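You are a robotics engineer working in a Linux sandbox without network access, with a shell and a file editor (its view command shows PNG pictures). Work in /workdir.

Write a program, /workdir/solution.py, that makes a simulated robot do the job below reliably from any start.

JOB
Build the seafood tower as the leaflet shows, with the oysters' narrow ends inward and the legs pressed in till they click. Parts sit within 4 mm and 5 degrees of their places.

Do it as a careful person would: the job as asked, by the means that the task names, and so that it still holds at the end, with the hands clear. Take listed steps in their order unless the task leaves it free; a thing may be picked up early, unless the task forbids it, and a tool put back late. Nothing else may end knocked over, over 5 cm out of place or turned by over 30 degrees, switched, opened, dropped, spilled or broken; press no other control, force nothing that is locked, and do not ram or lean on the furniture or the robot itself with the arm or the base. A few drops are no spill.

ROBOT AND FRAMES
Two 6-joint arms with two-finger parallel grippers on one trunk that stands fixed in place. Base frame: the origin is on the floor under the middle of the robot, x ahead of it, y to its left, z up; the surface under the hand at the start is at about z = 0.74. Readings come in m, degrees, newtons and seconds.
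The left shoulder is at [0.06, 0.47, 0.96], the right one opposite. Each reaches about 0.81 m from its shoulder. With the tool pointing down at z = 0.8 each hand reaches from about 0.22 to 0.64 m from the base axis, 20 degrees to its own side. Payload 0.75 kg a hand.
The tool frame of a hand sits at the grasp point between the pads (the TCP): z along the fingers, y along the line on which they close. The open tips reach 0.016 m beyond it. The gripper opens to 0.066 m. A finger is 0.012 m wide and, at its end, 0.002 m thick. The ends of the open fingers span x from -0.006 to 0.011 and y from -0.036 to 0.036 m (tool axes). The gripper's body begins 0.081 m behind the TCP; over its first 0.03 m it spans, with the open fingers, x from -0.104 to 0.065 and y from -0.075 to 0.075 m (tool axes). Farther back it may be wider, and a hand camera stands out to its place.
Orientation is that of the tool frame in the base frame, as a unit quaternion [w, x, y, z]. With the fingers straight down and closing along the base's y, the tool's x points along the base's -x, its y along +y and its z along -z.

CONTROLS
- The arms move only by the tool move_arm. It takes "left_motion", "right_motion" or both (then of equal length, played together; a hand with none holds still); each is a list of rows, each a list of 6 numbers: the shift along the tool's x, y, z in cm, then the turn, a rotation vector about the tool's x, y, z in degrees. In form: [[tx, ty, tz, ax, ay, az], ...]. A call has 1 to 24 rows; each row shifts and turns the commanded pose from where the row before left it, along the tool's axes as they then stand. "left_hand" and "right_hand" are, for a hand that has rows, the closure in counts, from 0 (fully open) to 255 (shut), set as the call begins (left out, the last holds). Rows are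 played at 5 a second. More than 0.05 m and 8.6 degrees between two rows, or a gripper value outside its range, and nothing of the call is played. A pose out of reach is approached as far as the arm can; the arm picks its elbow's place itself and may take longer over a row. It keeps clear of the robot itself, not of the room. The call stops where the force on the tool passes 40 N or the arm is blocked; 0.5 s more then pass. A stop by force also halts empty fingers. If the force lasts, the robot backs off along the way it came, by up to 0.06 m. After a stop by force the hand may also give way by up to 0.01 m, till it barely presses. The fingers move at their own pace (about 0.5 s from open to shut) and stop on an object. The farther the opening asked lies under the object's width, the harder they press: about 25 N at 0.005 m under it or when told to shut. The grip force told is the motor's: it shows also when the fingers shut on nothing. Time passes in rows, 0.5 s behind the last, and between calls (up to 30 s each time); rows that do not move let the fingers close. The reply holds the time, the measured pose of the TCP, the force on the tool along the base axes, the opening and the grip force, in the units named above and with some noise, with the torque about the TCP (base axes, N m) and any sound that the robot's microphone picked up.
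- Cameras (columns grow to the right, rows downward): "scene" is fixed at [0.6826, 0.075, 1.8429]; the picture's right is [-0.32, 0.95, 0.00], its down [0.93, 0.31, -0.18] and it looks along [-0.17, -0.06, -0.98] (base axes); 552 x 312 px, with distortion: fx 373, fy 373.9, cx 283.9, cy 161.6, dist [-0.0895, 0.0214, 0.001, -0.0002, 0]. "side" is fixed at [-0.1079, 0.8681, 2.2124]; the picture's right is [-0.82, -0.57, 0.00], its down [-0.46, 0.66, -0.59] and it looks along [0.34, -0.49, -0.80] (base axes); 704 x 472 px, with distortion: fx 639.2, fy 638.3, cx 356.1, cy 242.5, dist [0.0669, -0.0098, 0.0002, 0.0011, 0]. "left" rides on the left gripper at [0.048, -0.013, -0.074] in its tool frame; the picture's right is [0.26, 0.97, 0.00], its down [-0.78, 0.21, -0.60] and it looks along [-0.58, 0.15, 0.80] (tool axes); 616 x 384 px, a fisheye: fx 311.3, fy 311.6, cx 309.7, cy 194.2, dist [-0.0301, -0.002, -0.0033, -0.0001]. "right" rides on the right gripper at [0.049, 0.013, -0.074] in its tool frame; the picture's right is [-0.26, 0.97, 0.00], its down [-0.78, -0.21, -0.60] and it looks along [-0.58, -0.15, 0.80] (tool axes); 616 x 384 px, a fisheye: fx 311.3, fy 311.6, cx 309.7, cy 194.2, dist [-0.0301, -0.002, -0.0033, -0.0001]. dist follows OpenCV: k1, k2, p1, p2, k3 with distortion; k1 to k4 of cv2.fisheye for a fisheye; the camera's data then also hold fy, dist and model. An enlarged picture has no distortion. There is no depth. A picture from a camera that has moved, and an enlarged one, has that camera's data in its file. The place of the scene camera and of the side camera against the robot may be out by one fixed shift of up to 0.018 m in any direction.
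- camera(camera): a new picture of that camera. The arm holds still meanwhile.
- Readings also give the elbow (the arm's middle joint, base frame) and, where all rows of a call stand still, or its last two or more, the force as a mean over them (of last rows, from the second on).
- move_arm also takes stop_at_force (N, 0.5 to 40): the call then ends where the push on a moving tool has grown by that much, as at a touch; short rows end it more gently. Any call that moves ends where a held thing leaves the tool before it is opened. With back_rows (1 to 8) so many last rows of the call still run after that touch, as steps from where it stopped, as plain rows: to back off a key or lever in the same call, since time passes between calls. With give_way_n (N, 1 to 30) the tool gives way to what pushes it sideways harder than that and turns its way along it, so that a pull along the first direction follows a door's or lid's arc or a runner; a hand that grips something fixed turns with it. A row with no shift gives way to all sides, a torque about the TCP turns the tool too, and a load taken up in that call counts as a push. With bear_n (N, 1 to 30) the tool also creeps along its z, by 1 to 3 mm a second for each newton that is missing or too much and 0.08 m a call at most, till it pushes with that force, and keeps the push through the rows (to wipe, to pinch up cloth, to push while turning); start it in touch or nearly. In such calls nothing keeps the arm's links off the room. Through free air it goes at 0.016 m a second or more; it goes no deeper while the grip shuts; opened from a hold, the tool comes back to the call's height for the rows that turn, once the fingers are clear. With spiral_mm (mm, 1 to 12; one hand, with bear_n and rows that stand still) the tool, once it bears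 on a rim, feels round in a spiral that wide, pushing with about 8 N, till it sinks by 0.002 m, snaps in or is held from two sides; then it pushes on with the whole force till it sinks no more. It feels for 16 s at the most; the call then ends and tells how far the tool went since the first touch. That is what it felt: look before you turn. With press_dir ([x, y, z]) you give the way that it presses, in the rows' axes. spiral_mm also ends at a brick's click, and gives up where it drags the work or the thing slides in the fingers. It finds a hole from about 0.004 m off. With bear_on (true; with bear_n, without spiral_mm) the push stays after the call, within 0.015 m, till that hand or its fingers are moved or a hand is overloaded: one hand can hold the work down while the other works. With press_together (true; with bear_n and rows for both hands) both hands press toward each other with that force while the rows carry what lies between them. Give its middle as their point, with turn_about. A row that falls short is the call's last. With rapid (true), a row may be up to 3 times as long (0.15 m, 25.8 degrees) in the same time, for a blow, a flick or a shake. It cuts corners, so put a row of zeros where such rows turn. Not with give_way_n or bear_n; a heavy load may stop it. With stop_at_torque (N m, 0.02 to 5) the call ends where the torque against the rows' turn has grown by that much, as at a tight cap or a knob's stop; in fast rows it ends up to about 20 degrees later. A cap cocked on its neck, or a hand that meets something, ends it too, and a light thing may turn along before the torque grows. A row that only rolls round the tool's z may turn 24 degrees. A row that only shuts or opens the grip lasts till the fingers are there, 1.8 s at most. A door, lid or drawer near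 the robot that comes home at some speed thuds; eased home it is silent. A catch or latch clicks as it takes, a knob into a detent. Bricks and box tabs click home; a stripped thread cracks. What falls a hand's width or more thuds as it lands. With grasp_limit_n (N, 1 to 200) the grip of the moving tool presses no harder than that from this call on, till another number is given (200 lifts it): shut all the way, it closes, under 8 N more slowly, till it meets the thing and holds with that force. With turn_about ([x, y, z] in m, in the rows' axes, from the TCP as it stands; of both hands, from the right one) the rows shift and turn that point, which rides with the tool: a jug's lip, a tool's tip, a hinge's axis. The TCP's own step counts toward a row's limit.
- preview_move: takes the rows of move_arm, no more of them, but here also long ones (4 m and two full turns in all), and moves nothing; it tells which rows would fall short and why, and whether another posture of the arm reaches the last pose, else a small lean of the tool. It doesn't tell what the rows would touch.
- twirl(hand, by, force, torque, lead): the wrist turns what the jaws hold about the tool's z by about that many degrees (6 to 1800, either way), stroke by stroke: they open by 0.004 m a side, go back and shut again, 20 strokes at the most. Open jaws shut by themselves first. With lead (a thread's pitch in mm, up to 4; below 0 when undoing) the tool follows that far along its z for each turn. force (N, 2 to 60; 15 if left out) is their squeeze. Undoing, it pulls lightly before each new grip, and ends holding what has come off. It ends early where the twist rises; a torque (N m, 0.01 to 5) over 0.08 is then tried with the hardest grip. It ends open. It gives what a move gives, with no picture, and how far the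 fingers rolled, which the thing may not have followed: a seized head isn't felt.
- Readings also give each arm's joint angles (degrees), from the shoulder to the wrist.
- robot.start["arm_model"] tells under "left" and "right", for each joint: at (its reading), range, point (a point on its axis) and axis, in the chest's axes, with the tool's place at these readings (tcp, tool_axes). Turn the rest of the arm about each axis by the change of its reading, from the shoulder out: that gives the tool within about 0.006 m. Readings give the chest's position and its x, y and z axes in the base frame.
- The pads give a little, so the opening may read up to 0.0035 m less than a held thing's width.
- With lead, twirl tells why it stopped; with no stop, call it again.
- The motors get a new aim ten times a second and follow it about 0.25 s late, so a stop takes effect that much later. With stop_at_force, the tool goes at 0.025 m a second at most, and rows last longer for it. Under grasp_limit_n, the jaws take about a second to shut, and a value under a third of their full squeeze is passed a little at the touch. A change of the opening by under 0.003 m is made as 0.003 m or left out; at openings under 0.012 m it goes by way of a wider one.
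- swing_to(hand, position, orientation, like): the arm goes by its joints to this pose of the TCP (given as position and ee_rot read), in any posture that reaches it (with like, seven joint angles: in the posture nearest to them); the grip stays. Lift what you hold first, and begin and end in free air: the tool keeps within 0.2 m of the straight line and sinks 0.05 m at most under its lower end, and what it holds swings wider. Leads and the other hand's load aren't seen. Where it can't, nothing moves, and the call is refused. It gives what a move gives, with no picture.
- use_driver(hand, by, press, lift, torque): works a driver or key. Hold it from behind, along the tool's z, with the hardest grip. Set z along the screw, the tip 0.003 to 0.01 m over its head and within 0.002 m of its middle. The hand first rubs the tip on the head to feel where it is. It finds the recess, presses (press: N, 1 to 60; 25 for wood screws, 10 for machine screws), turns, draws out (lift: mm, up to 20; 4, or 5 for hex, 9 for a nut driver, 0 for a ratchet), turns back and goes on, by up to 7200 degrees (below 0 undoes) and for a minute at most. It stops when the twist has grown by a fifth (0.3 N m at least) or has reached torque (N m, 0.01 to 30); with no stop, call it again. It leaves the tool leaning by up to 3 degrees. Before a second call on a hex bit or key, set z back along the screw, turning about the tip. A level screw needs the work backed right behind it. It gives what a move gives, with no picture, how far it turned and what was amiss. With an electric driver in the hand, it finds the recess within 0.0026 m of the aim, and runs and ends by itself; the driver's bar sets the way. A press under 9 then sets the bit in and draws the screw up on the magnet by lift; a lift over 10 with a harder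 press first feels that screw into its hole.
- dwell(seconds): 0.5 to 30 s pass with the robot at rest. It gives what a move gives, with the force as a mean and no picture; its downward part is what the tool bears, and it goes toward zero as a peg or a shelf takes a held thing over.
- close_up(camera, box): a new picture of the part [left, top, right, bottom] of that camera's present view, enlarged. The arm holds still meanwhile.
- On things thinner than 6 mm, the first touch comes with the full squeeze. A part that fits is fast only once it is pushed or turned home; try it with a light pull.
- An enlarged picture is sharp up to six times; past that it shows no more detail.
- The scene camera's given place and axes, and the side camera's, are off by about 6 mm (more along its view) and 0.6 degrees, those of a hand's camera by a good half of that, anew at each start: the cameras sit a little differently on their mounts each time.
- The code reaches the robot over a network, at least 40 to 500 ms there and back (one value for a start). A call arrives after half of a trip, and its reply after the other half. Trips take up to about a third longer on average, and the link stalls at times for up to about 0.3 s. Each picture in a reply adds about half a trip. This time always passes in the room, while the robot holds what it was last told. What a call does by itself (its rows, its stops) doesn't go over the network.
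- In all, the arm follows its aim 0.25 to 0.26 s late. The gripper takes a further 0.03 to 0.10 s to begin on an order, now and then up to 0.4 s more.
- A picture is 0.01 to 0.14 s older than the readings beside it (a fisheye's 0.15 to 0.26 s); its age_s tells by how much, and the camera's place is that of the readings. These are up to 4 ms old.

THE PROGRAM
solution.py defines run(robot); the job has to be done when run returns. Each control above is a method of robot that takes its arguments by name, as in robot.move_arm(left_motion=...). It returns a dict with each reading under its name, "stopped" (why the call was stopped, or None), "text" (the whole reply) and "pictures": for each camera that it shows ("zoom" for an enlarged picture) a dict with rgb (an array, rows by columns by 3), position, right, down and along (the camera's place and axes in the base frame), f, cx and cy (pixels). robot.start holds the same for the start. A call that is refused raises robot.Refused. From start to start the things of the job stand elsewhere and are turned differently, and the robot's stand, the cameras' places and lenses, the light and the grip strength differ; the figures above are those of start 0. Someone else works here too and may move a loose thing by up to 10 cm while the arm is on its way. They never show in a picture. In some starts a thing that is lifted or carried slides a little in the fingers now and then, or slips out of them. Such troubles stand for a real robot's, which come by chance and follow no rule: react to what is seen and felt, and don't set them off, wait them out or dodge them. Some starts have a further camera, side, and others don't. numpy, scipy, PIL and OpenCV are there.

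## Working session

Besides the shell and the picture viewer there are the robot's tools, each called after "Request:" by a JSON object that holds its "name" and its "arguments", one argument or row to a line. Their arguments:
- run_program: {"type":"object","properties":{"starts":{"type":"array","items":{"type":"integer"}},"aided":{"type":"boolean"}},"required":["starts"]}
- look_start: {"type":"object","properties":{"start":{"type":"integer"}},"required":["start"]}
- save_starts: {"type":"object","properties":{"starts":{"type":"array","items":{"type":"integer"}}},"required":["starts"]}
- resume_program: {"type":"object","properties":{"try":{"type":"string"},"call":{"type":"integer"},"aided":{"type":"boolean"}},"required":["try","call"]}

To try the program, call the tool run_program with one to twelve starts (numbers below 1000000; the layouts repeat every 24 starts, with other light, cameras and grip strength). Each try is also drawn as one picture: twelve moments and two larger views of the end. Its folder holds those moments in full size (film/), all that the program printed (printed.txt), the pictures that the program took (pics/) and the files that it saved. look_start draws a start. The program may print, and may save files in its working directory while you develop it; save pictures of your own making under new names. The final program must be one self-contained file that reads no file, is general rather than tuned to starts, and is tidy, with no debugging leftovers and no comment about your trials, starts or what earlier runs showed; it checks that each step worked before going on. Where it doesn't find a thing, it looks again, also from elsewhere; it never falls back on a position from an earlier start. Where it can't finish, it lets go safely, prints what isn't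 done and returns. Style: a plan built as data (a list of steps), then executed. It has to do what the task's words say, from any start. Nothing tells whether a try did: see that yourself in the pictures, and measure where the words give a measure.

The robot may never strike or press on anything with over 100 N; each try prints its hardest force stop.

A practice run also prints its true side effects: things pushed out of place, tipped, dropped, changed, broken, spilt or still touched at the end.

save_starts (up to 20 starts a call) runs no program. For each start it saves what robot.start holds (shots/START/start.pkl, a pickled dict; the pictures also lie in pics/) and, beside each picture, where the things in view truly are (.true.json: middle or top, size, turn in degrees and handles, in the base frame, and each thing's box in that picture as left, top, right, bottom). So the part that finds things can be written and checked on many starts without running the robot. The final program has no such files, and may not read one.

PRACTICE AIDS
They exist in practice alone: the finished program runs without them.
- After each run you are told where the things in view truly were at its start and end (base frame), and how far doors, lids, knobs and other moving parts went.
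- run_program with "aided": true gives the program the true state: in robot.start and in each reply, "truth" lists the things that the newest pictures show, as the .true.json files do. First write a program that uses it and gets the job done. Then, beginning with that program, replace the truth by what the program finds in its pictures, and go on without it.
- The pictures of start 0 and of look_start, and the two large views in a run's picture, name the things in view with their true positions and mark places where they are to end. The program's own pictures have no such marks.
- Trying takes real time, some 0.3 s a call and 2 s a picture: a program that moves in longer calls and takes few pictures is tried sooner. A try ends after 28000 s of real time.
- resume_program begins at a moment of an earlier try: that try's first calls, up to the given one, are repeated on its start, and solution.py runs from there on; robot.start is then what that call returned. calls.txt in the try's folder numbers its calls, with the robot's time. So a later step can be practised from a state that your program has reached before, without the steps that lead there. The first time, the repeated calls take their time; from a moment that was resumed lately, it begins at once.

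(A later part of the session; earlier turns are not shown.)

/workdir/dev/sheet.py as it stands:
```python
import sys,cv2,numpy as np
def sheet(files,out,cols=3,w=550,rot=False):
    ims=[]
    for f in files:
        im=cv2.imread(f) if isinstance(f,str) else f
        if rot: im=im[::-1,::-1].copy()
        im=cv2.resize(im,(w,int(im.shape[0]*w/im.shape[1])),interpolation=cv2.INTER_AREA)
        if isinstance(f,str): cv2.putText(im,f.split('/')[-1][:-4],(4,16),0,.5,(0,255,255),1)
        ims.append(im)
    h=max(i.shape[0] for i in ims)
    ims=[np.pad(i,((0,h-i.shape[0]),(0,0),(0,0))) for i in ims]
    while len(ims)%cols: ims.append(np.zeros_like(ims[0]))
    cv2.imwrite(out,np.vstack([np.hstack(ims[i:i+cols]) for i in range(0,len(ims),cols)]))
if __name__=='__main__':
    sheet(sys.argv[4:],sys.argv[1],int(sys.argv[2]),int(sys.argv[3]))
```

```bash
cd /workdir/dev/src; cat p2_fit.py; cat rec.py x_fall.py; cat ../build.sh
```

```text
# ---------------------------------------------------------------- cameras

class View:
    """A picture with its lens, the pose of its camera, and a mask of what is open to view."""

    def __init__(self, picture, balance):
        u, _, vt = np.linalg.svd(np.array([picture["right"], picture["down"], picture["along"]], float).T)
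        self.frame = pose(picture["position"], u @ vt)
        self.focal = np.array([picture["f"], picture.get("fy", picture["f"])], float)
        self.centre = np.array([picture["cx"], picture["cy"]], float)
        self.dist, self.fisheye = picture.get("dist"), picture.get("model") == "fisheye"
        self.image = cv2.GaussianBlur((picture["rgb"] * balance).astype(np.float32), (0, 0), 0.7)
        self.clear = np.ones(self.image.shape[:2], np.float32)

    def pixels(self, points):
        """Pixels of points given in the camera's frame."""
        k = self.dist
        if self.fisheye:
            radius = np.hypot(points[..., 0], points[..., 1]) + 1e-12
            angle = np.arctan2(radius, points[..., 2])
            t = angle * angle
            xy = points[..., :2] * (angle * (1 + t * (k[0] + t * (k[1] + t * (k[2] + t * k[3])))) / radius)[..., None]
        else:
            xy = points[..., :2] / np.maximum(points[..., 2:], 1e-3)
            if k is not None:
                x, y = xy[..., 0], xy[..., 1]
                t = np.minimum(x * x + y * y, 2.0)
                gain = 1 + t * (k[0] + t * (k[1] + t * k[4]))
                xy = np.stack([x * gain + 2 * k[2] * x * y + k[3] * (t + 2 * x * x),
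                               y * gain + k[2] * (t + 2 * y * y) + 2 * k[3] * x * y], -1)
        return xy * self.focal + self.centre

    def project(self, points):
        return self.pixels(carry(inverse(self.frame), points))

    def on_plane(self, centre, half, step):
        """The picture as seen from straight above on a level square: colours, mask and the points."""
        line = np.arange(-int(half / step), int(half / step) + 1) * step
        x, y = np.meshgrid(centre[0] + line, centre[1] + line)
        points = np.stack([x, y, np.full_like(x, centre[2])], -1)
        uv = self.project(points)
        blur = 0.4 * step * self.focal[0] / np.linalg.norm(self.frame[:3, 3] - centre)
        image = cv2.GaussianBlur(self.image, (0, 0), blur) if blur > 0.6 else self.image
        return sample(image, uv), sample(self.clear, uv) > 0.5, points

    def seen_at(self, frame):
        view = copy.copy(self)
        view.frame = frame
        return view

    def without(self, bodies):
        """The same view with these convex bodies (sets of points) masked out."""
        view = copy.copy(self)
        view.clear = self.clear.copy()
        share = np.linspace(0, 1, 12)[None, :, None]
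        for body in bodies:
            local = carry(inverse(self.frame), body)
            local = local[local[:, 2] > 3 * MM]
            if len(local) > 2:
                corners = cv2.convexHull((local[:, :2] / local[:, 2:]).astype(np.float32))[:, 0]
                corners = unit(np.c_[corners, np.ones(len(corners))])
                border = (corners[:, None] * (1 - share) + np.roll(corners, -1, 0)[:, None] * share).reshape(-1, 3)
                cv2.fillPoly(view.clear, [np.clip(self.pixels(border), -5000, 5000).round().astype(np.int32)], 0)
        return view


def white_balance(rgb):
    """Gains that make the nearly grey parts of a picture grey."""
    pixels = rgb[::2, ::2].reshape(-1, 3).astype(float)
    pixels = pixels[(pixels.min(1) > 60) & (pixels.max(1) < 245)]
    gain = np.ones(3)
    for width in (0.25, 0.2, 0.15, 0.1):
        red, yellow = tint(pixels * gain)
        grey = pixels[(np.abs(red) < 0.6 * width) & (np.abs(yellow) < width)]
        if len(grey) > 100:
            gain = np.median(grey.mean(1, keepdims=True) / grey, axis=0)
    return gain


def sample(image, uv):
    uv = uv.astype(np.float32)
    return cv2.remap(image, uv[..., 0], uv[..., 1], cv2.INTER_LINEAR, borderValue=0)


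def tint(rgb):
    """How red (against green) and how yellow (against blue) colours are, whatever their brightness."""
    red, green, blue = rgb[..., 0], rgb[..., 1], rgb[..., 2]
    level = (red + green + blue) / 3 + 6
    return (red - green) / level, ((red + green) / 2 - blue) / level


# Colours as ranges of (redness, yellowness).
COLOURS = {
    "any": (-9, 9, -9, 9), "grey": (-0.13, 0.13, -0.2, 0.2), "weed": (-0.45, 0.02, 0.07, 1.2),
    "counter": (-0.8, -0.05, -1.4, -0.2), "meat": (-0.06, 0.2, -0.03, 0.55), "shell": (-0.12, 0.16, -0.2, 0.4),
    "prawn": (0.14, 2, 0.05, 1.3), "mussel": (0.02, 1.1, 0.14, 1.2), "lemon": (-0.1, 0.3, 0.14, 1.6),
    "pith": (-0.12, 0.2, -0.05, 0.7), "sauce": (0.18, 1.2, -0.2, 0.5), "brass": (0.04, 0.9, 0.35, 1.7),
    "rod": (-0.1, 0.9, 0.15, 1.7), "dull": (-9, 0.3, -9, 0.35), "crust": (-0.1, 0.2, -0.03, 0.5),
    "slate": (-0.13, 0.06, -0.5, -0.06),
}
# Edges as (weights of R, G, B for a level that drops outward or None for any change, colour inside, colour outside,
# least contrast).
EDGES = {
    "bed": ((0, 0, -1), "weed", "any", 0.2), "rim": ((1, 0, -1), "grey", "counter", 0.15),
    "light": ((0.33, 0.33, 0.33), "shell", "any", 0.12), "dark": ((-0.33, -0.33, -0.33), "any", "any", 0.15),
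    "meat": ((0.5, 0.5, 0), "meat", "shell", 0.12), "mantle": ((-0.33, -0.33, -0.33), "shell", "shell", 0.12),
    "prawn": ((1, -0.5, -0.5), "prawn", "any", 0.15), "mussel": ((1, 0.2, -0.8), "mussel", "dull", 0.3),
    "peel": ((0.55, 0.55, -0.8), "lemon", "any", 0.18),
    "pith": ((0, 0, 1), "pith", "lemon", 0.1), "sauce": ((1, -1, 0), "sauce", "any", 0.12),
    "steel": ((0.33, 0.33, 0.33), "grey", "any", 0.12), "lip": ((-0.33, -0.33, -0.33), "any", "grey", 0.12),
    "brass": ((0.7, 0.3, -1), "brass", "any", 0.25), "rod": ((0.7, 0.3, -1), "rod", "any", 0.15),
    "crust": ((0.6, 0.4, -0.6), "crust", "any", 0.08), "gloss": (None, "any", "any", 0.08),
    "slate": (None, "slate", "slate", -1),
}


def is_colour(rgb, name):
    red, yellow = tint(rgb)
    low_red, high_red, low_yellow, high_yellow = COLOURS[name]
    return (red > low_red) & (red < high_red) & (yellow > low_yellow) & (yellow < high_yellow)


def drop(change, edge):
    weights = EDGES[edge][0]
    return change @ np.array(weights, np.float32) if weights else np.abs(change).mean(-1)


def is_edge(inner, outer, edge):
    _, inner_colour, outer_colour, least = EDGES[edge]
    contrast = drop(inner - outer, edge) / ((inner + outer).mean(-1) / 2 + 10)
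    glare = inner_colour in ("lemon", "mussel") and (inner.min(-1) > 170) & (outer.max(-1) < 0.6 * inner.min(-1))
    dark = outer_colour == "dull" and outer.max(-1) < 0.62 * inner.max(-1)
    return (contrast > least) & (is_colour(inner, inner_colour) | glare) & (is_colour(outer, outer_colour) | dark)


# ---------------------------------------------------------------- fitting outlines to pictures

GLOW = 0.8


class Ring:
    """A closed edge that runs anticlockwise. It shows while the camera's outward slope is within limits,
    and no farther off than within."""

    def __init__(self, edge, points, slopes=(-9, 9), within=9):
        self.edge, self.points, self.slopes, self.within = edge, np.asarray(points, float), slopes, within
        self.along = unit(np.roll(self.points, -1, 0) - np.roll(self.points, 1, 0))
        self.out = unit(np.cross(self.along, UP))

    def seen_from(self, eye):
        sight = eye - self.points
        slope = (sight * self.out).sum(1) / np.maximum(sight[:, 2], 1e-6)
        shown = (slope > self.slopes[0]) & (slope < self.slopes[1]) & (np.linalg.norm(eye) < self.within)
        return self.points[shown], self.along[shown], self.out[shown]


class Tube:
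    """A round body along a spine; its edges are its two sides as the camera sees them."""

    def __init__(self, edge, spine, radii):
        self.edge, self.points = edge, np.asarray(spine, float)
        self.radii = np.broadcast_to(radii, len(self.points))[:, None]
        self.along = unit(np.gradient(self.points, axis=0))

    def seen_from(self, eye):
        sight = eye - self.points
        side = np.cross(self.along, sight)
        distance = np.linalg.norm(side, axis=1, keepdims=True)
        shown = distance[:, 0] > np.maximum(0.25 * np.linalg.norm(sight, axis=1), 2 * self.radii[:, 0])
        side, share = unit(side), np.minimum(self.radii / (distance + 1e-9), 1)
        near = np.cross(side, self.along) * share
        out = np.vstack([(near + sign * side * np.sqrt(1 - share ** 2))[shown] for sign in (1, -1)])
        both = np.tile(np.flatnonzero(shown), 2)
        return self.points[both] + out * self.radii[both], self.along[both], out


class Hull:
    """A convex body; its edge is its outline as the camera sees it."""

    def __init__(self, edge, body):
        self.edge, self.body = edge, body
        self.points, self.along, self.out = self.seen_from(9 * UP)

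    def seen_from(self, eye):
        ahead = unit(self.body.mean(0) - eye)
        across = unit(np.cross(ahead, [1, 0.01, 0]))
        sight = (self.body - eye) / ((self.body - eye) @ ahead)[:, None]
        loop = cv2.convexHull((sight @ np.c_[across, np.cross(ahead, across)]).astype(np.float32), returnPoints=False)
        loop = np.r_[loop[:, 0], loop[0]]
        run = np.r_[0, np.cumsum(np.linalg.norm(np.diff(sight[loop], axis=0), axis=1))]
        points = np.stack([np.interp(np.arange(48) / 48 * run[-1], run, values) for values in self.body[loop].T], 1)
        along = unit(np.roll(points, -1, 0) - np.roll(points, 1, 0))
        out = unit(np.cross(along, ahead))
        return points, along, out * np.sign((out * (points - points.mean(0))).sum())


class Line:
    """A straight edge with the direction that leads out of the body."""

    def __init__(self, edge, start, end, out, count):
        self.edge, self.points = edge, np.linspace(start, end, count)
        self.along = np.tile(unit(np.subtract(end, start)), (count, 1))
        self.out = np.tile(out, (count, 1))

    def seen_from(self, eye):
        return self.points, self.along, self.out


def oval(x, y, z, length, width=None, taper=0.0, yaw=0.0, count=32):
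    """Points of a level egg curve, given in mm; taper widens its front and narrows its back."""
    t = np.arange(count) * 2 * np.pi / count
    curve = np.c_[x + length * np.cos(t), y + (width or length) * np.sin(t) * (1 + taper * np.cos(t)), z + 0 * t]
    return curve @ rot_z(yaw).T * MM


def find_edges(view, outline, frame, reach):
    """Looks across an outline for its edges. Gives points, their edges' pixels, normals, pixels per metre and
    contrasts, and for every point that faces the camera whether it was open to view."""
    local = inverse(view.frame) @ frame
    eye = inverse(local)[:3, 3]
    pieces = [(piece.edge, *piece.seen_from(eye)) for piece in outline]
    kinds = np.concatenate([[edge] * len(points) for edge, points, _, _ in pieces])
    points, along, out = (np.vstack([piece[i] for piece in pieces]) for i in (1, 2, 3))
    if not len(points):
        return points, points[:, :2], points[:, :2], points[:, 0], points[:, 0], []
    inside = carry(local, points)
    uv = view.pixels(inside)
    tangent = view.pixels(carry(local, points + 1e-4 * along)) - uv
    normal = unit(np.c_[tangent[:, 1], -tangent[:, 0]])
    normal *= np.sign(((view.pixels(carry(local, points + 1e-4 * out)) - uv) * normal).sum(1))[:, None]
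    scale = view.focal[0] / np.linalg.norm(inside, axis=1)
    span = np.clip(reach * scale, 2.5, 30)
    steps = np.arange(-np.ceil(span.max()) - 2.5, np.ceil(span.max()) + 2.6, 0.5)
    track = uv[:, None] + normal[:, None] * steps[:, None]
    sideways = 0.8 * unit(tangent)[:, None]
    colours = (sample(view.image, track + sideways) + sample(view.image, track - sideways)) / 2
    clear = sample(view.clear, track) > 0.99
    clear = clear[:, :-10] & clear[:, 10:] & (inside[:, 2:] > 0.01)
    steps, inner, outer = steps[5:-5], colours[:, :-10], colours[:, 10:]
    slope, score = np.zeros((2, *clear.shape))
    for edge in set(kinds):
        rows = kinds == edge
        slope[rows] = drop(colours[rows, 3:-7] - colours[rows, 7:-3], edge)
        brightness = (inner[rows] + outer[rows]).mean(-1) / 2 + 10
        score[rows] = np.sqrt(np.maximum(slope[rows], 0) / brightness) * is_edge(inner[rows], outer[rows], edge)
    peak = np.zeros_like(clear)
    peak[:, 1:-1] = (slope[:, 1:-1] >= slope[:, :-2]) & (slope[:, 1:-1] > slope[:, 2:])
    score *= clear * peak * (np.abs(steps) <= span[:, None]) * np.exp(-0.6 * (steps / span[:, None]) ** 2)
    rows = np.flatnonzero(score.max(1) > 0)
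    best = score[rows].argmax(1)
    before, at, after = slope[rows, best - 1], slope[rows, best], slope[rows, best + 1]
    offset = steps[best] + 0.25 * (before - after) / (before - 2 * at + after - 1e-9)
    inner, outer = inner[rows, best].mean(-1), outer[rows, best].mean(-1)
    return (points[rows], uv[rows] + normal[rows] * offset[:, None], normal[rows], scale[rows],
            (inner - outer) / (inner + outer + 20), clear[:, len(steps) // 2])


class Fit:
    """The pose at which an outline best matches pictures, held near a guess by slack (the likely error
    along and about the guess's axes, at the pivot). A seventh unknown is how far bright things glow over
    their edges. Of the outline's points so many are open to view and so many matched; shown and share give
    the same as parts, of the outline and of what is open."""

    def __init__(self, views, outline, guess, slack, reach=6 * MM, pivot=np.zeros(3)):
        def moved(change):
            turn = spin(change[3:6])
            return guess @ pose(change[:3] + pivot - turn @ pivot, turn)

        self.frame, change = guess, np.zeros(7)
        slack = np.r_[np.array(slack[:3]) * MM, np.array(slack[3:]) * DEG, GLOW]
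        reaches = [reach]
        while reaches[-1] > 1.3 * MM:
            reaches.append(reaches[-1] * 0.62)
        for reach in reaches + reaches[-1:]:
            found = [(view, *find_edges(view, outline, self.frame, reach)) for view in views]
            scale = np.concatenate([f[4] for f in found])
            width = np.maximum(reach * scale / 2.5, 1.0)

            def misses(change):
                frame = moved(change)
                return np.concatenate([((view.project(carry(frame, points)) - uv) * normal).sum(1) + change[6] * contrast
                                       for view, points, uv, normal, _, contrast, _ in found])

            miss = misses(change)
            slopes = np.stack([(misses(change + 1e-5 * axis) - miss) / 1e-5 for axis in np.eye(7)], 1)
            for _ in range(4):
                weight = 1 / (1 + (miss / width) ** 2) ** 2 / (1.5 * width) ** 2
                certainty = slopes.T @ (slopes * weight[:, None]) + np.diag(slack ** -2)
                step = -np.linalg.solve(certainty, slopes.T @ (weight * miss) + change / slack ** 2)
                change, miss = change + step, miss + slopes @ step
            self.frame = moved(change)
        self.glow = change[6]  # dev
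        self.matched = int((np.abs(miss) < np.maximum(1.2, 0.7 * MM * scale)).sum())
        shown = np.concatenate([f[6] for f in found])
        self.open = int(shown.sum())
        self.shown, self.share = self.open / max(len(shown), 1), self.matched / max(self.open, 1)

    def good(self, share=0.5, matched=20):
        return self.share >= share and self.matched >= matched


def search(view, outline, centre, half, yaws, step, count):
    """Likely poses of a flat outline whose foot is level with centre: the best few, each with its score."""
    height = np.mean([piece.points[:, 2].mean() for piece in outline])
    image, clear, points = view.on_plane(centre + height * UP, half, step)
    size = len(image)
    margin = int(max(np.abs(piece.points[:, :2]).max() for piece in outline) * 1.5 / step) + 2
    grid = np.stack(np.meshgrid(np.arange(size), np.arange(size)), -1)
    votes = {}
    for sector in range(16):
        across = 1.1 * np.array([np.cos(sector * np.pi / 8), np.sin(sector * np.pi / 8)])
        inner, outer = sample(image, grid - across), sample(image, grid + across)
        for edge in {piece.edge for piece in outline}:
            shown = (is_edge(inner, outer, edge) & clear).astype(np.uint8)
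            votes[edge, sector] = np.pad(cv2.dilate(shown, np.ones((2, 2), np.uint8)), margin)
    best, best_yaw = np.zeros((2, size, size), np.float32)
    for yaw in yaws:
        score = np.zeros((size, size), np.uint16)
        for piece in outline:
            cells = np.round(piece.points @ rot_z(yaw).T / step + 0.5).astype(int) + margin
            sectors = np.round((np.arctan2(piece.out[:, 1], piece.out[:, 0]) + yaw) * 8 / np.pi).astype(int) % 16
            for (column, row, _), sector in zip(cells, sectors):
                score += votes[piece.edge, sector][row:row + size, column:column + size]
        score = cv2.GaussianBlur(score.astype(np.float32), (0, 0), 0.7)
        best_yaw[score > best] = yaw
        best = np.maximum(best, score)
    best /= sum(len(piece.points) for piece in outline)
    found = []
    for _ in range(count):
        row, column = np.unravel_index(best.argmax(), best.shape)
        found.append((best[row, column], flat(*points[row, column, :2], centre[2], best_yaw[row, column])))
        cv2.circle(best, (int(column), int(row)), margin // 3 + 2, 0, -1)
    return found


import pickle, traceback, time, base64, zlib
np.set_printoptions(suppress=True, precision=2, linewidth=200)
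LOG = []
NOTES = []
def fmt(a):
    return ' '.join(f'{x:.2f}' if isinstance(x, (float, np.floating)) else str(x) for x in a)
def note(*a):
    NOTES.append(f'{CUR.calls if CUR else 0} {fmt(a)}')
def note_fit(view, hidden, kind, guess, slack, reach, fit, score=None):
    if CUR is None: return
    LOG.append(('fit', dict(n=getattr(view, 'number', None), frame=view.frame, hidden=hidden, kind=kind.name, guess=guess, slack=slack, reach=reach, out=fit.frame, share=fit.share, matched=fit.matched, score=score, clear=zlib.compress(view.clear.astype(np.uint8).tobytes(), 1)), None))
    if slack is not FOUND: note('  fit', kind.name, f'{fit.share:.2f}', fit.matched, (inverse(guess) @ fit.frame)[:3, 3] / MM, turn_of((inverse(guess) @ fit.frame)[:3, :3]) / DEG)
CUR = None
import builtins
if __name__ != 'mk':
    def print(*a): pass
class Rec:
    def __init__(s, r):
        global CUR
        CUR = s; s.r = r; s.start = r.start; s.calls = 0; s.pictures = 0; s.Refused = r.Refused
        LOG.append(('start', {}, s.strip(r.start)))
    def strip(s, o):
        o = dict(o); o['pictures'] = {c: {k: v for k, v in p.items() if k != 'rgb'} for c, p in o.get('pictures', {}).items()}; return o
    def __getattr__(s, n):
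        f = getattr(s.r, n)
        def g(**k):
            s.calls += 1; s.pictures += n in ("camera", "close_up")
            o = f(**k); LOG.append((n, k, s.strip(o)))
            extra = [l for l in o['text'].split('\n') if not (l.startswith(('t:', 'left_', 'right_', 'chest', 'taken', 'truth', 'stops so far')) or 'joints allow' in l)]
            if extra and n != 'preview_move': note('  >>', ' | '.join(extra)[:300])
            return o
        return g
def dump(job, name):
    kinds = {id(k): n for n, k in globals().items() if isinstance(k, Kind)}
    idx = lambda c: None if c is None else ('arm', job.arms.index(c)) if c in job.arms else ('thing', job.things.index(c))
    st = dict(arms=[{k: v for k, v in a.__dict__.items() if k != 'robot'} for a in job.arms], bare=zlib.compress(np.packbits(job.bare).tobytes()), passed=[PLAN.index(s) for s in job.passed],
              things=[(kinds[id(t.kind)], t.local, idx(t.carrier), None if t.step is None else PLAN.index(t.step), t.taken_from, t.gripped) for t in job.things], call=job.robot.calls)
    LOG.append(('state', name, copy.deepcopy(st))); note('STATE', name)
def checkpoint(job, step):
    if CUR is not None: dump(job, CUR.calls)
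def restore(robot, st, plan=None):
    init = Arm.__init__; Arm.__init__ = lambda s, r, h: setattr(s, 'sounds', '')
    job = Job(robot, plan or PLAN); job.surveyed = True; Arm.__init__ = init
    for a, d in zip(job.arms, st['arms']):
        a.__dict__.update(d); a.robot = robot
        if 'command' not in d or 'lag' in d: a.command = a.angles - d['lag']
    bare = st['bare'] if not isinstance(st['bare'], bytes) else np.frombuffer(zlib.decompress(st['bare']), np.uint8)
    job.bare = np.unpackbits(bare)[:MAP_SHAPE[0] * MAP_SHAPE[1]].reshape(MAP_SHAPE).astype(bool)
    job.things = [Thing(eval(t[0]), t[1]) for t in st['things']]; job.passed = {PLAN[i] for i in st.get('passed', [])}
    for t, (k, l, c, s, *more) in zip(job.things, st['things']):
        t.carrier = None if c is None else job.arms[c[1]] if c[0] == 'arm' else job.things[c[1]]
        t.step = None if s is None else PLAN[s]
        if more: t.taken_from, t.gripped = more
    job.platter = job.things[0]; job.get_ready = lambda: None
    robot.calls = st['call']; LOG.append(('resume', st['call'], None))
    return job
def main(robot):
    job = restore(robot, STATE) if 'STATE' in globals() else Job(robot, PLAN)
    ready = job.get_ready
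    def get_ready():
        ready()
        for t in job.things: note('thing', t.kind.name, t.frame[:3, 3] * 1000, yaw_of(t.frame) / DEG)
        dump(job, 'ready'); setup(job)
    job.get_ready = get_ready
    try: job.work()
    except (Trouble, robot.Refused) as trouble: builtins.print(f"stopping: {trouble}")
    job.finish()
    if job.undone(): builtins.print('not done:', len(job.undone()), job.undone()[0])
    o = robot.dwell(seconds=1); o = robot.r.camera(camera='scene')
    if 'truth' in o: LOG.append(('state', 'truth', {'truth': o['truth']})); note('EVAL', evaluate(o['truth'])); builtins.print(sum('TROUBLE' in n for n in NOTES), 'troubles', NOTES[-1])
def setup(job): pass
def run(robot):
    robot = Rec(robot); t0 = time.time(); c0 = time.process_time()
    try: main(robot)
    except Exception: builtins.print(traceback.format_exc()[-900:])
    finally:
        note('END real', time.time() - t0, 'cpu', time.process_time() - c0)
        pickle.dump(LOG, open('log.pkl', 'wb')); open('notes.txt', 'w').write('\n'.join(NOTES) + '\n')
def evaluate(T):
    """worst misplacement per kind from a truth list"""
    T = T['things'] if isinstance(T, dict) else T
    fr = lambda t, d=0: flat(*t['centre'][:2], t['foot_top_z'][0], (t['yaw'] + d) * DEG)
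    P = [fr(t, 90) for t in T if 'platter' in t['name']][0]; D = [fr(t, 90) @ flat(-.0105, 0, 0) for t in T if 'small ice' in t['name']]
    out = []
    for name, kind in (('sauce pot', POT), ('oyster', OYSTER), ('lemon half', LEMON), ('small ice dish', DISH), ('prawn', PRAWN), ('mussel', MUSSEL)):
        es = []
        for t in T:
            if t['name'] == name:
                F = D[0] if kind is DISH else fr(t); best = None
                for s in PLAN:
                    if s.kind is kind:
                        e = inverse((P if s.base is PLATTER else D[0]) @ s.place) @ F
                        r = (np.linalg.norm(e[:2, 3]) / MM, wrap(yaw_of(e), kind.period) / DEG if kind.period else 0, e[2, 3] / MM, t['tilt'])
                        best = r if best is None or r < best else best
                es.append(best)
        if es: es = np.array(es); out.append(f'{name[:2]}{len(es)} {es[:, 0].max():.1f}mm {np.abs(es[:, 1]).max():.0f}deg z{np.abs(es[:, 2]).max():.0f} t{es[:, 3].max():.0f}')
    return ' | '.join(out)
def setup(job):
    rng = np.random.default_rng(int(job.platter.frame[0, 3] * 1e6)); left = {PRAWN: 1, MUSSEL: 2}; bring = job.bring
    def dropping(thing, planner, final=True):
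        arm = thing.carrier
        if left.get(thing.kind) and thing.taken_from[2, 3] < .75 and rng.random() < .7:
            room = job.room(); p = thing.frame[:3, 3] + [0, 0, .14]
            for _ in range(400):
                R = spin(unit(rng.normal(size=3) * [1, 1, 0]) * rng.uniform(50, 120) * DEG) @ arm.frame[:3, :3]; tool = pose(p, R)
                if arm.reaches(tool) and arm.joints(tool)[2] > 40 * DEG and room.clearances(tool, hand_points(OPENING)).min() > .03 and wrist_of(tool)[0] > .3:
                    left[thing.kind] -= 1
                    job.travel(arm, tool); arm.grip(OPENING); arm.grip(0); note('DROP', thing.kind.name, tilt_of(thing.frame) / DEG)
                    raise Trouble('injected drop')
        return bring(thing, planner, final)
    job.bring = dropping
#!/bin/bash
# usage: build.sh x_name [run_dir state_name]
cd /workdir/dev/src
cat p1_core.py p2_fit.py p3_models.py p4_arm.py p5_room.py p6_job.py p7_job.py rec.py > /workdir/solution.py
if [ -n "$2" ]; then python - "$2" "$3" >> /workdir/solution.py <<'P'
import sys,pickle,base64,zlib
st=[o for n,k,o in pickle.load(open(f'/workdir/runs/{sys.argv[1]}/log.pkl','rb')) if n=='state' and str(k)==sys.argv[2]][0]
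print(f"STATE = pickle.loads(zlib.decompress(base64.b64decode({base64.b64encode(zlib.compress(pickle.dumps(st)))!r})))")
print('resume at call',st['call'],file=sys.stderr)
P
fi
cat $1.py >> /workdir/solution.py
python -c "exec(open('/workdir/solution.py').read())"
```

```bash
cd /workdir; cat dev/nv.py; cat dev/mk.py; ls runs/032_start80; grep -n "TROUBLE\|hunt\|near\|plan\|STATE" runs/032_start80/notes.txt | cut -c1-190 | head -120
```

```text
import sys,re
# compact notes: one line per hop;  python nv.py RUN [lo hi]
f=f'/workdir/runs/{sys.argv[1]}/notes.txt'; lo=int(sys.argv[2]) if len(sys.argv)>2 else 0; hi=int(sys.argv[3]) if len(sys.argv)>3 else 1e9
full=len(sys.argv)>2
r1=lambda s:re.sub(r'\s+',' ',re.sub(r'-?\d+\.\d*',lambda m:f'{float(m.group()):.1f}'.replace('-0.0','0').replace('.0',''),s)).replace('[ ','[').replace(' ]',']')
r0=lambda s:re.sub(r'\s+',' ',re.sub(r'-?\d+\.\d*',lambda m:f'{round(float(m.group()))}',s)).replace('[ ','[').replace(' ]',']')
nums=lambda s:[float(x) for x in re.findall(r'-?\d+\.?\d*',s)]
out=''; last=None; res=0
for l in open(f):
    m=re.match(r'(\d+) +(\S+) ?(.*)',l.strip())
    if not m: continue
    c,k,rest=int(m.group(1)),m.group(2),m.group(3)
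    if c<lo or c>hi or k in('calibration','thing','fingers','STATE') or (k=='survey' and not full): continue
    if k=='fit':
        q=re.match(r'(\D+) (\d\.\d+) (\d+)',rest)
        if (c,q.group(1))!=last and (full or float(q.group(2))<.56): out+=f' {q.group(1)[:2]}{float(q.group(2))*100:.0f}'+(f'/{q.group(3)}@{c}' if float(q.group(2))<.56 else '')
        last=(c,q.group(1))
    elif k=='plan': print(out) if out else 0; out=f'{c} '+r0(rest).replace('left','L').replace('right','R')
    elif k=='hop': out+=' >'+('' if 'True' in rest else 'REST')+r0(rest.split()[1])
    elif k=='held':
        v=nums(rest)
        if full or max(map(abs,v))>3.5: out+=' H'+r0(rest)
    elif k=='result':
        v=nums(rest); e=(v[0]**2+v[1]**2)**.5; a=v[5] if rest[:2] in('oy','pr','mu') else 0
        if full or e>2 or abs(a)>2.5: out+=f' ={rest[:2]}{e:.1f}/{a:.0f}'
    elif k in('pick','place'):
        if full or nums(rest)[0]>1.9: out+=f' {k}'+r1(rest)
    elif k=='gap': out+=' G'+r0(rest)
    elif k in('down','press','off') and not full: out+=' '+k[0]+'%.0f/%.0f'%tuple(nums(rest)[-2:])
    elif k=='>>': out+=' >>'+rest[:40] if 'stopped' not in rest and not rest.startswith('stops so far') else ''
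    elif k=='TROUBLE': out+=f' !!{c} '+rest[:90]
    else: out+=f' {k}'+r1(rest)
print(out)
"""helpers for model building"""
import sys; sys.path.insert(0,'/workdir/dev')
import pickle, numpy as np
exec(''.join(open(f'/workdir/dev/src/{f}.py').read() for f in ('p1_core','p2_fit','p3_models','p4_arm','p5_room','p6_job','p7_job','rec')))
np.set_printoptions(suppress=True, precision=2, linewidth=170)
from sheet import sheet
def rd(o,h):
    w,x,y,z=o[h+'_ee_rot']; return pose(o[h+'_position'],Rotation.from_quat([x,y,z,w]).as_matrix())
def mount(h):
    s=SIDE[h]; R=np.array([[0.2572*s,0.9664,0],[-0.7755,0.2064*s,-0.5967],[-0.5767,0.1535*s,0.8024]]).T
    u,_,vt=np.linalg.svd(R); return pose([0.0485,-0.0130*s,-0.0737],u@vt)
def truecam(h,frame,x):
    T=frame@inverse(mount(h)); T=shifted(forward(h,joints_for(h,T)+x[:6]),x[6:9]); return T@pose(x[9:12])@mount(h),T
def calib(s,h):
    rows=[r for r in pickle.load(open('/workdir/dev/cal0.pkl','rb'))[s] if r['h']==h]
    def f(x):
        o=[]
        for r in rows:
            C,_=truecam(h,pose(r['pc'],r['Rcam']),x); D=inverse(pose(r['pt'],r['Rt']))@C
            o.append(np.r_[(carry(D,[0,0,.14])-[0,0,.14])*1000,turn_of(D[:3,:3])/DEG*3])
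        return np.r_[np.ravel(o),x[:6]*10,x[6:]*30]
    return least_squares(f,np.zeros(12)).x
def draw(view,outline,frame,reach=1.5*MM,k=1):
    im=cv2.resize(np.clip(view.image,0,255).astype(np.uint8)[:,:,::-1],None,fx=k,fy=k,interpolation=cv2.INTER_CUBIC).copy(); eye=(inverse(frame)@view.frame)[:3,3]
    for pc in outline:
        for u in view.project(carry(frame,pc.seen_from(eye)[0])): cv2.circle(im,tuple(np.clip(np.round(((u+.5)*k-.5)*8),-1e5,1e5).astype(int)),10,(255,0,255),-1,cv2.LINE_AA,3)
    for u in find_edges(view,outline,frame,reach)[1]: cv2.circle(im,tuple(np.round(((u+.5)*k-.5)*8).astype(int)),6,(0,255,0),-1,cv2.LINE_AA,3)
    return im
def objviews(name):
    L=pickle.load(open('/workdir/runs/009_start9/log.pkl','rb')); out=[]; X={}
    for i,(n,k,o) in enumerate(L):
        if n=='obj' and o[0]==name:
            h=o[1]; X.setdefault(h,None); X[h]=calib(9,h) if X[h] is None else X[h]
            v=View(L[i-1][2]['pictures']['zoom'],np.array([1.02,.99,1.0])); v.frame,v.tool=truecam(h,v.frame,X[h]); out.append(v)
    return out
def refine(views,frames,make,p0,sig,reaches=(3,2,1.2,1,.8,.6),vs=(.4,.4,.4,.1,.1,.1),extra=None):
    """fit model parameters p (mm) and small per-view pose changes"""
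    p=np.array(p0,float); n=len(p); d=np.zeros((len(views),6)); sig=np.broadcast_to(sig,n); sc=np.array([MM]*3+[DEG]*3)
    F=lambda i,d:frames[i]@pose(d[i,:3]*MM,spin(d[i,3:]*DEG))
    for reach in reaches:
        obs=[]
        for i,v in enumerate(views):
            eye=(inverse(F(i,d))@v.frame)[:3,3]
            for j,pc in enumerate(make(p)):
                full=pc.points if not isinstance(pc,Tube) else pc.seen_from(eye)[0]
                if not len(pc.seen_from(eye)[0]): continue
                P,uv,nn,s,_=find_edges(v,[pc],F(i,d),reach*MM)
                if len(P): obs.append((i,j,eye,np.linalg.norm(P[:,None]-full[None],axis=2).argmin(1),uv,nn,s,len(full)))
        def f(x):
            m=make(x[:n]); dd=x[n:].reshape(-1,6); o=[]
            for i,j,eye,idx,uv,nn,s,cnt in obs:
                full=m[j].points if not isinstance(m[j],Tube) else m[j].seen_from(eye)[0]
                if len(full)!=cnt: o.append(np.zeros(len(idx))); continue
                r=((views[i].project(carry(F(i,dd),full[idx]))-uv)*nn).sum(1)/s/MM/(reach*.25)
                o.append(np.sign(r)*np.sqrt(np.log1p(r*r)))
            return np.concatenate(o+[(x[:n]-p0)/sig,(dd/vs).ravel()]+([extra(x[:n])] if extra else []))
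        r=least_squares(f,np.r_[p,d.ravel()],max_nfev=5,diff_step=None); p=r.x[:n]; d=r.x[n:].reshape(-1,6)
    print('points',sum(len(o[3]) for o in obs),'rms',np.sqrt(np.mean(r.fun**2))*reach*.25)
    return p,[F(i,d) for i in range(len(views))]
def ortho(v,frame,half,step=0.15*MM,grid=10):
    line=np.arange(-int(half/step),int(half/step)+1)*step
    x,y=np.meshgrid(line,-line)
    im=sample(np.ascontiguousarray(np.clip(v.image,0,255).astype(np.uint8)[:,:,::-1]),v.project(carry(frame,np.stack([x,y,0*x],-1)))).copy()
    n=int(half/step)
    if grid:
      for g in range(-int(half/MM/grid),int(half/MM/grid)+1):
        for h in range(-int(half/MM/grid),int(half/MM/grid)+1):
            cv2.circle(im,(n+round(g*grid*MM/step),n-round(h*grid*MM/step)),3 if g==h==0 else 1,(255,0,0),-1)
    return im
def star(radii,z,a=1,b=1,x=0,y=0):
    t=np.arange(len(radii))*2*np.pi/len(radii)
    d=unit(np.c_[a*np.cos(t),b*np.sin(t)])
    return np.c_[x+radii*d[:,0],y+radii*d[:,1],z+0*t]*MM
import glob
KIND={k.name:k for k in list(globals().values()) if isinstance(k,Kind)}
class Run:
    def __init__(s,name):
        s.dir=(glob.glob(f'/workdir/runs/{name}')+glob.glob(f'/workdir/runs/{name}*'))[0]; s.log=pickle.load(open(s.dir+'/log.pkl','rb'))
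        files=sorted(glob.glob(s.dir+'/pics/*.png'),key=lambda f:int(f.split('/')[-1].split('_')[0])); n=sum(n in('camera','close_up') for n,k,o in s.log)
        files=[f for f in files if not f.endswith('_scene.png') or f==files[0]]; files=files[len(files)-n:]; s.pic={}; s.fits=[]; s.calls={}; c=0
        st=[o for n,k,o in s.log if n=='state' and 'arms' in o]; s.bal={a['hand']:a['balance'] for a in st[0]['arms']} if st else {h:np.ones(3) for h in HANDS}
        for n,k,o in s.log:
            if n=='resume': c=k
            elif n=='fit': k['call']=c; k['pic']=max(s.pic); s.fits.append(k)
            elif n not in('state','start'):
                c+=1; s.calls[c]=(n,k,o)
                if n in('camera','close_up'): s.pic[c]=(files[len(s.pic)],k['camera'],list(o['pictures'].values())[0])
    def raw(s,c): return cv2.imread(s.pic[c][0])
    def view(s,f):
        c=f['pic']; file,h,p=s.pic[c]; v=View(dict(p,rgb=s.raw(c)[:,:,::-1]),s.bal.get(h,np.ones(3))); v.frame=f['frame']
        v.clear=np.frombuffer(zlib.decompress(f['clear']),np.uint8).reshape(v.clear.shape).astype(np.float32); return v
    def refit(s,f): return Fit([s.view(f).without(f['hidden'])],KIND[f['kind']].outline,f['guess'],f['slack'],f['reach'])
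    def show(s,f,k=2,crop=None,frame=None):
        v=s.view(f).without(f['hidden']); F=f['out'] if frame is None else frame; im=draw(v,KIND[f['kind']].outline,F,k=k)
        m=cv2.resize(v.clear,None,fx=k,fy=k,interpolation=cv2.INTER_NEAREST).astype(np.uint8); cs,_=cv2.findContours(m,cv2.RETR_LIST,cv2.CHAIN_APPROX_SIMPLE); cv2.drawContours(im,cs,-1,(0,0,255),1)
        if crop:
            u=(v.project(carry(F,KIND[f['kind']].face[0].points).mean(0))*k).astype(int); im=np.pad(im,((crop,crop),(crop,crop),(0,0))); u=np.clip(u,0,[616*k,384*k]); im=im[u[1]:u[1]+2*crop,u[0]:u[0]+2*crop].copy()
        cv2.putText(im,f"{f['pic']} {f['kind'][:5]} {f['share']:.2f} {f['matched']}",(4,14),0,.5,(0,255,255),1); return im
class Fake: calls=0
def job_at(R,name):
    st=[o for n,k,o in R.log if n=='state' and str(k)==str(name)][0]
    return restore(Fake(),copy.deepcopy(st))
def path_of(R,c,arm):
    """true poses commanded in call c, as shifts from the pose before"""
    n,k,o=R.calls[c]; h=arm.hand; prev=R.calls[max(i for i in R.calls if i<c and R.calls[i][0]=='move_arm')][2]; T=rd(prev,h); out=[]
    for r in k[h+'_motion']: T=T@pose(np.array(r[:3])/100,spin(np.array(r[3:])*DEG)); out.append(arm.tool_at(joints_for(h,T)))
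    return out
calls.txt
film
film.png
log.pkl
notes.txt
pics
printed.txt
solution.py
129:52 STATE ready
130:52 plan sauce pot right 5 0 6.33 7.33
147:70 STATE 70
148:70 plan oyster left 40 0 22.00 60.79
165:92 STATE 92
166:92 plan oyster left 0 0 0.00 80.39
320:113 STATE 113
321:113 plan oyster right -10 0 8.50 17.00
323:125 TROUBLE the oyster was not where it had been
324:125 STATE 125
325:125 plan oyster right -20 0 13.00 26.00
327:128 TROUBLE the oyster was not where it had been
328:128 STATE 128
329:128 plan oyster left 0 0 31.00 111.44
341:145 TROUBLE the left arm stopped in row 5 (left hand): the force on the tool passed its limit at 49 N (the readings are from after the stop); the commanded pose is now the measured one
342:146 STATE 146
348:151 TROUBLE the left arm would meet the robot's body
349:152 STATE 152
352:153 TROUBLE the left arm stopped in row 12 (left hand): the force on the tool passed its limit at 47 N (the readings are from after the stop); the commanded pose is now the measured one
353:154 STATE 154
361:165 STATE 165
362:165 plan oyster right 5 0 5.11 12.11
364:175 TROUBLE the oyster was not where it had been
365:175 STATE 175
366:175 plan oyster right -5 0 7.51 14.51
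368:184 TROUBLE the oyster was not where it had been
369:184 STATE 184
370:184 plan oyster right 15 0 8.86 19.36
372:187 TROUBLE the oyster was not where it had been
373:187 STATE 187
374:187 plan oyster left -45 5 42.38 88.66
453:200 TROUBLE the left arm stopped in row 3 (left hand): the held thing left the tool; the commanded pose is now the measured one
454:209 hunt oyster [270.92  72.56 743.  ]
467:211   near oyster 0.74 0.55 0.86
468:211   near oyster upside down 0.69 0.58 0.69
469:211 hunt oyster upside down [258.42  88.06 743.  ]
482:213   near oyster 0.73 0.73 0.97
495:213   near oyster 0.62 0.49 0.89
496:213 STATE 213
497:213 plan oyster right -10 10 85.25 123.75
502:226 TROUBLE the oyster has slipped out of the fingers
503:232 STATE 232
504:232 plan oyster left 40 0 28.00 69.18
506:240 TROUBLE the oyster was not where it had been
507:240 STATE 240
508:240 plan oyster left -35 5 63.27 179.54
510:249 hunt oyster upside down [257.56 107.48 743.  ]
523:252   near oyster 0.87 0.77 1.00
524:252   near oyster upside down 0.72 0.52 1.00
525:252 TROUBLE the oyster was not where it had been
526:252 STATE 252
527:252 plan oyster left 30 5 53.88 163.65
541:274 STATE 274
542:274 plan oyster right -15 0 6.18 16.68
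544:286 hunt oyster upside down [296.68  78.93 743.  ]
545:289   near oyster upside down 0.77 0.63 0.90
558:289   near oyster 0.70 0.47 0.97
559:289 hunt oyster [282.18  69.43 743.  ]
560:291   near oyster upside down 0.78 0.61 0.92
573:291   near oyster 0.68 0.53 0.97
574:291 hunt oyster upside down [267.68  84.93 743.  ]
575:293   near oyster upside down 0.69 0.64 0.81
588:293   near oyster 0.66 0.42 1.00
589:293   near oyster upside down 0.61 0.31 1.00
591:299 hunt oyster [359.65  58.79 760.  ]
608:342 hunt oyster upside down [260.15  36.29 743.  ]
610:349 hunt oyster upside down [483.15 -42.71 760.  ]
611:351   near oyster upside down 0.80 0.70 0.92
624:351   near oyster 0.63 0.36 0.96
626:351 TROUBLE the oyster was not where it had been
627:351 STATE 351
628:351 plan oyster left -42 0 52.05 108.12
715:371 STATE 371
716:371 plan oyster left 0 0 6.00 248.49
728:392 STATE 392
729:392 plan oyster right -47 -10 87.27 161.95
731:403 hunt oyster upside down [546.87  94.8  743.  ]
732:405 hunt oyster [533.37  85.3  743.  ]
733:407 hunt oyster upside down [550.87 112.8  743.  ]
735:415 hunt oyster [359.65  60.29 760.  ]
743:436 hunt oyster upside down [278.15  56.29 743.  ]
744:438   near oyster upside down 0.78 0.59 0.92
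757:438   near oyster 0.65 0.48 0.96
767:461 hunt oyster upside down [260.15  37.29 743.  ]
773:477 TROUBLE the oyster was not where it had been
774:477 STATE 477
775:477 plan oyster left 10 0 2.50 274.44
778:492 hunt oyster [358.15  60.29 760.  ]
791:494   near oyster 0.60 0.36 0.91
799:513 hunt oyster [277.65  66.29 743.  ]
800:515   near oyster upside down 0.77 0.59 0.85
813:515   near oyster 0.68 0.48 1.00
815:518 hunt oyster upside down [532.15  82.29 743.  ]
828:520   near oyster 0.72 0.52 0.99
829:520   near oyster upside down 0.67 0.48 1.00
831:523 hunt oyster [ 352.15 -161.71  760.  ]
839:543 hunt oyster upside down [260.15  36.29 743.  ]
845:559 TROUBLE the oyster was not where it had been
846:559 STATE 559
847:559 plan oyster left -5 0 1.00 273.09
850:575 hunt oyster [358.15  58.79 760.  ]
858:596 hunt oyster [277.65  64.79 743.  ]
859:598   near oyster upside down 0.77 0.66 0.85
872:598   near oyster 0.69 0.46 1.00
874:601 hunt oyster upside down [532.15  82.29 743.  ]
887:603   near oyster 0.73 0.53 1.00
888:603   near oyster upside down 0.67 0.52 1.00
897:623 hunt oyster upside down [259.15  37.29 743.  ]
903:639 TROUBLE the oyster was not where it had been
904:639 STATE 639
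905:639 TROUBLE there is no way to turn the oyster upside down
906:639 STATE 639
907:639 TROUBLE there is no way to turn the oyster upside down
908:639 STATE 639
909:639 TROUBLE there is no way to turn the oyster upside down
910:639 STATE 639
911:639 TROUBLE there is no way to turn the oyster upside down
912:639 STATE 639
913:639 TROUBLE there is no way to turn the oyster upside down
914:639 STATE 639
```

```bash
cd /workdir; sed -n 100,128p runs/032_start80/notes.txt | cut -c1-160; python dev/nv.py 032_start80 92 165 | cut -c1-1500; cat runs/032_start80/printed.txt | tail -5
```

```text
52   fit leg 0.93 66 [-0.02 -0.27 -0.03] [ 0. -0. -0.]
52   fit leg 0.00 0 [0. 0. 0.] [0. 0. 0.]
52   fit leg 0.00 0 [0. 0. 0.] [0. 0. 0.]
52   fit leg 0.00 0 [0. 0. 0.] [0. 0. 0.]
52   fit leg 0.00 0 [0. 0. 0.] [0. 0. 0.]
52   fit leg 0.03 1 [-0.    0.04  0.  ] [-0. -0. -0.]
52   fit leg 0.00 0 [0. 0. 0.] [0. 0. 0.]
52 survey right 0.10 0.24 []
52 thing platter [409.15 -59.71 740.  ] -0.84
52 thing oyster [300.56 258.48 743.19] -4.55
52 thing oyster [392.46 262.53 743.59] 10.33
52 thing oyster [396.37 179.29 742.98] -1.03
52 thing oyster [296.8  341.31 743.12] 7.70
52 thing prawn [476.09 184.42 743.05] 3.56
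52 thing prawn [472.5  267.64 743.11] -2.48
52 thing mussel [666.64 242.42 743.26] -140.77
52 thing mussel [533.36 314.96 743.66] -72.41
52 thing prawn [468.22 351.46 743.34] 8.49
52 thing small dish [ 458.16 -347.13  745.88] 0.01
52 thing sauce pot [ 299.93 -478.05  742.42] 0.00
52 thing lemon half [ 300.35 -410.96  743.81] 0.00
52 thing lemon half [ 300.32 -344.8   744.15] 0.00
52 thing leg [ 464.44 -487.4   742.95] -0.00
52 thing leg [ 387.54 -487.65  742.94] 0.00
52 thing oyster [388.73 345.36 743.69] -1.49
52 thing oyster [304.51 175.33 743.  ] 5.17
52 thing mussel [625.63 378.94 743.12] -108.49
52 thing lemon half [ 300.35 -278.77  744.26] 0.00
52 thing leg [ 539.05 -489.79  742.97] 0.00
 oy86 pl74 =oy1.0/2
92 oyster L 0 0 0 80 oy89 pick0.7 [0.4 0.1 0.6] 0.6 G43 oy23/19@103 >REST97 oy28/23@105 H[9 -1 -8] [-1 -23 0] >REST96 oy59 H[0 0 -1] [-1 -1 -1] >REST87 place1.1 [0.3 -0.9 1.9] 2.3
113 oyster R -10 0 8 17 oy44/41@118 !!125 the oyster was not where it had been
125 oyster R -20 0 13 26 oy43/37@128 !!128 the oyster was not where it had been
128 oyster L 0 0 31 111 oy84 pick1.5 [-0.7 1.3 -0.2] -0.6 G42 oy86 H[0 1 0] [0 0 0] >REST90 oy83 H[0 1 5] [0 1 -2] >REST79 !!145 the left arm stopped in row 5 (left hand): the force on the tool passed its limit at 49 N  >REST79 oy83 H[1 -1 2] [-3 3 -1] >REST85 >>left hand out of reach, approached as fa !!151 the left arm would meet the robot's body >REST99 !!153 the left arm stopped in row 12 (left hand): the force on the tool passed its limit at 47 N >REST90 oy71 H[-1 0 1] [0 2 0] >REST90 place17.2 [7.8 -7.8 12.9] 17.9 place12 [6.8 -7.1 13.2] 18.6 place12.8 [5.9 -6.2 13] 17.1
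165 oyster R 5 0 5 12
stopping: gave up on: lay oyster at 30 degrees on the platter
not done: 22 lay oyster at 30 degrees on the platter
32 troubles 641 EVAL sa1 1.4mm 0deg z0 t0 | oy6 121.7mm 175deg z29 t168 | le3 300.6mm 0deg z16 t0 | sm1 291.6mm 1deg z127 t0 | pr2 609.7mm 116deg z10 t0 | mu2 695.9mm 169deg z14 t0
```

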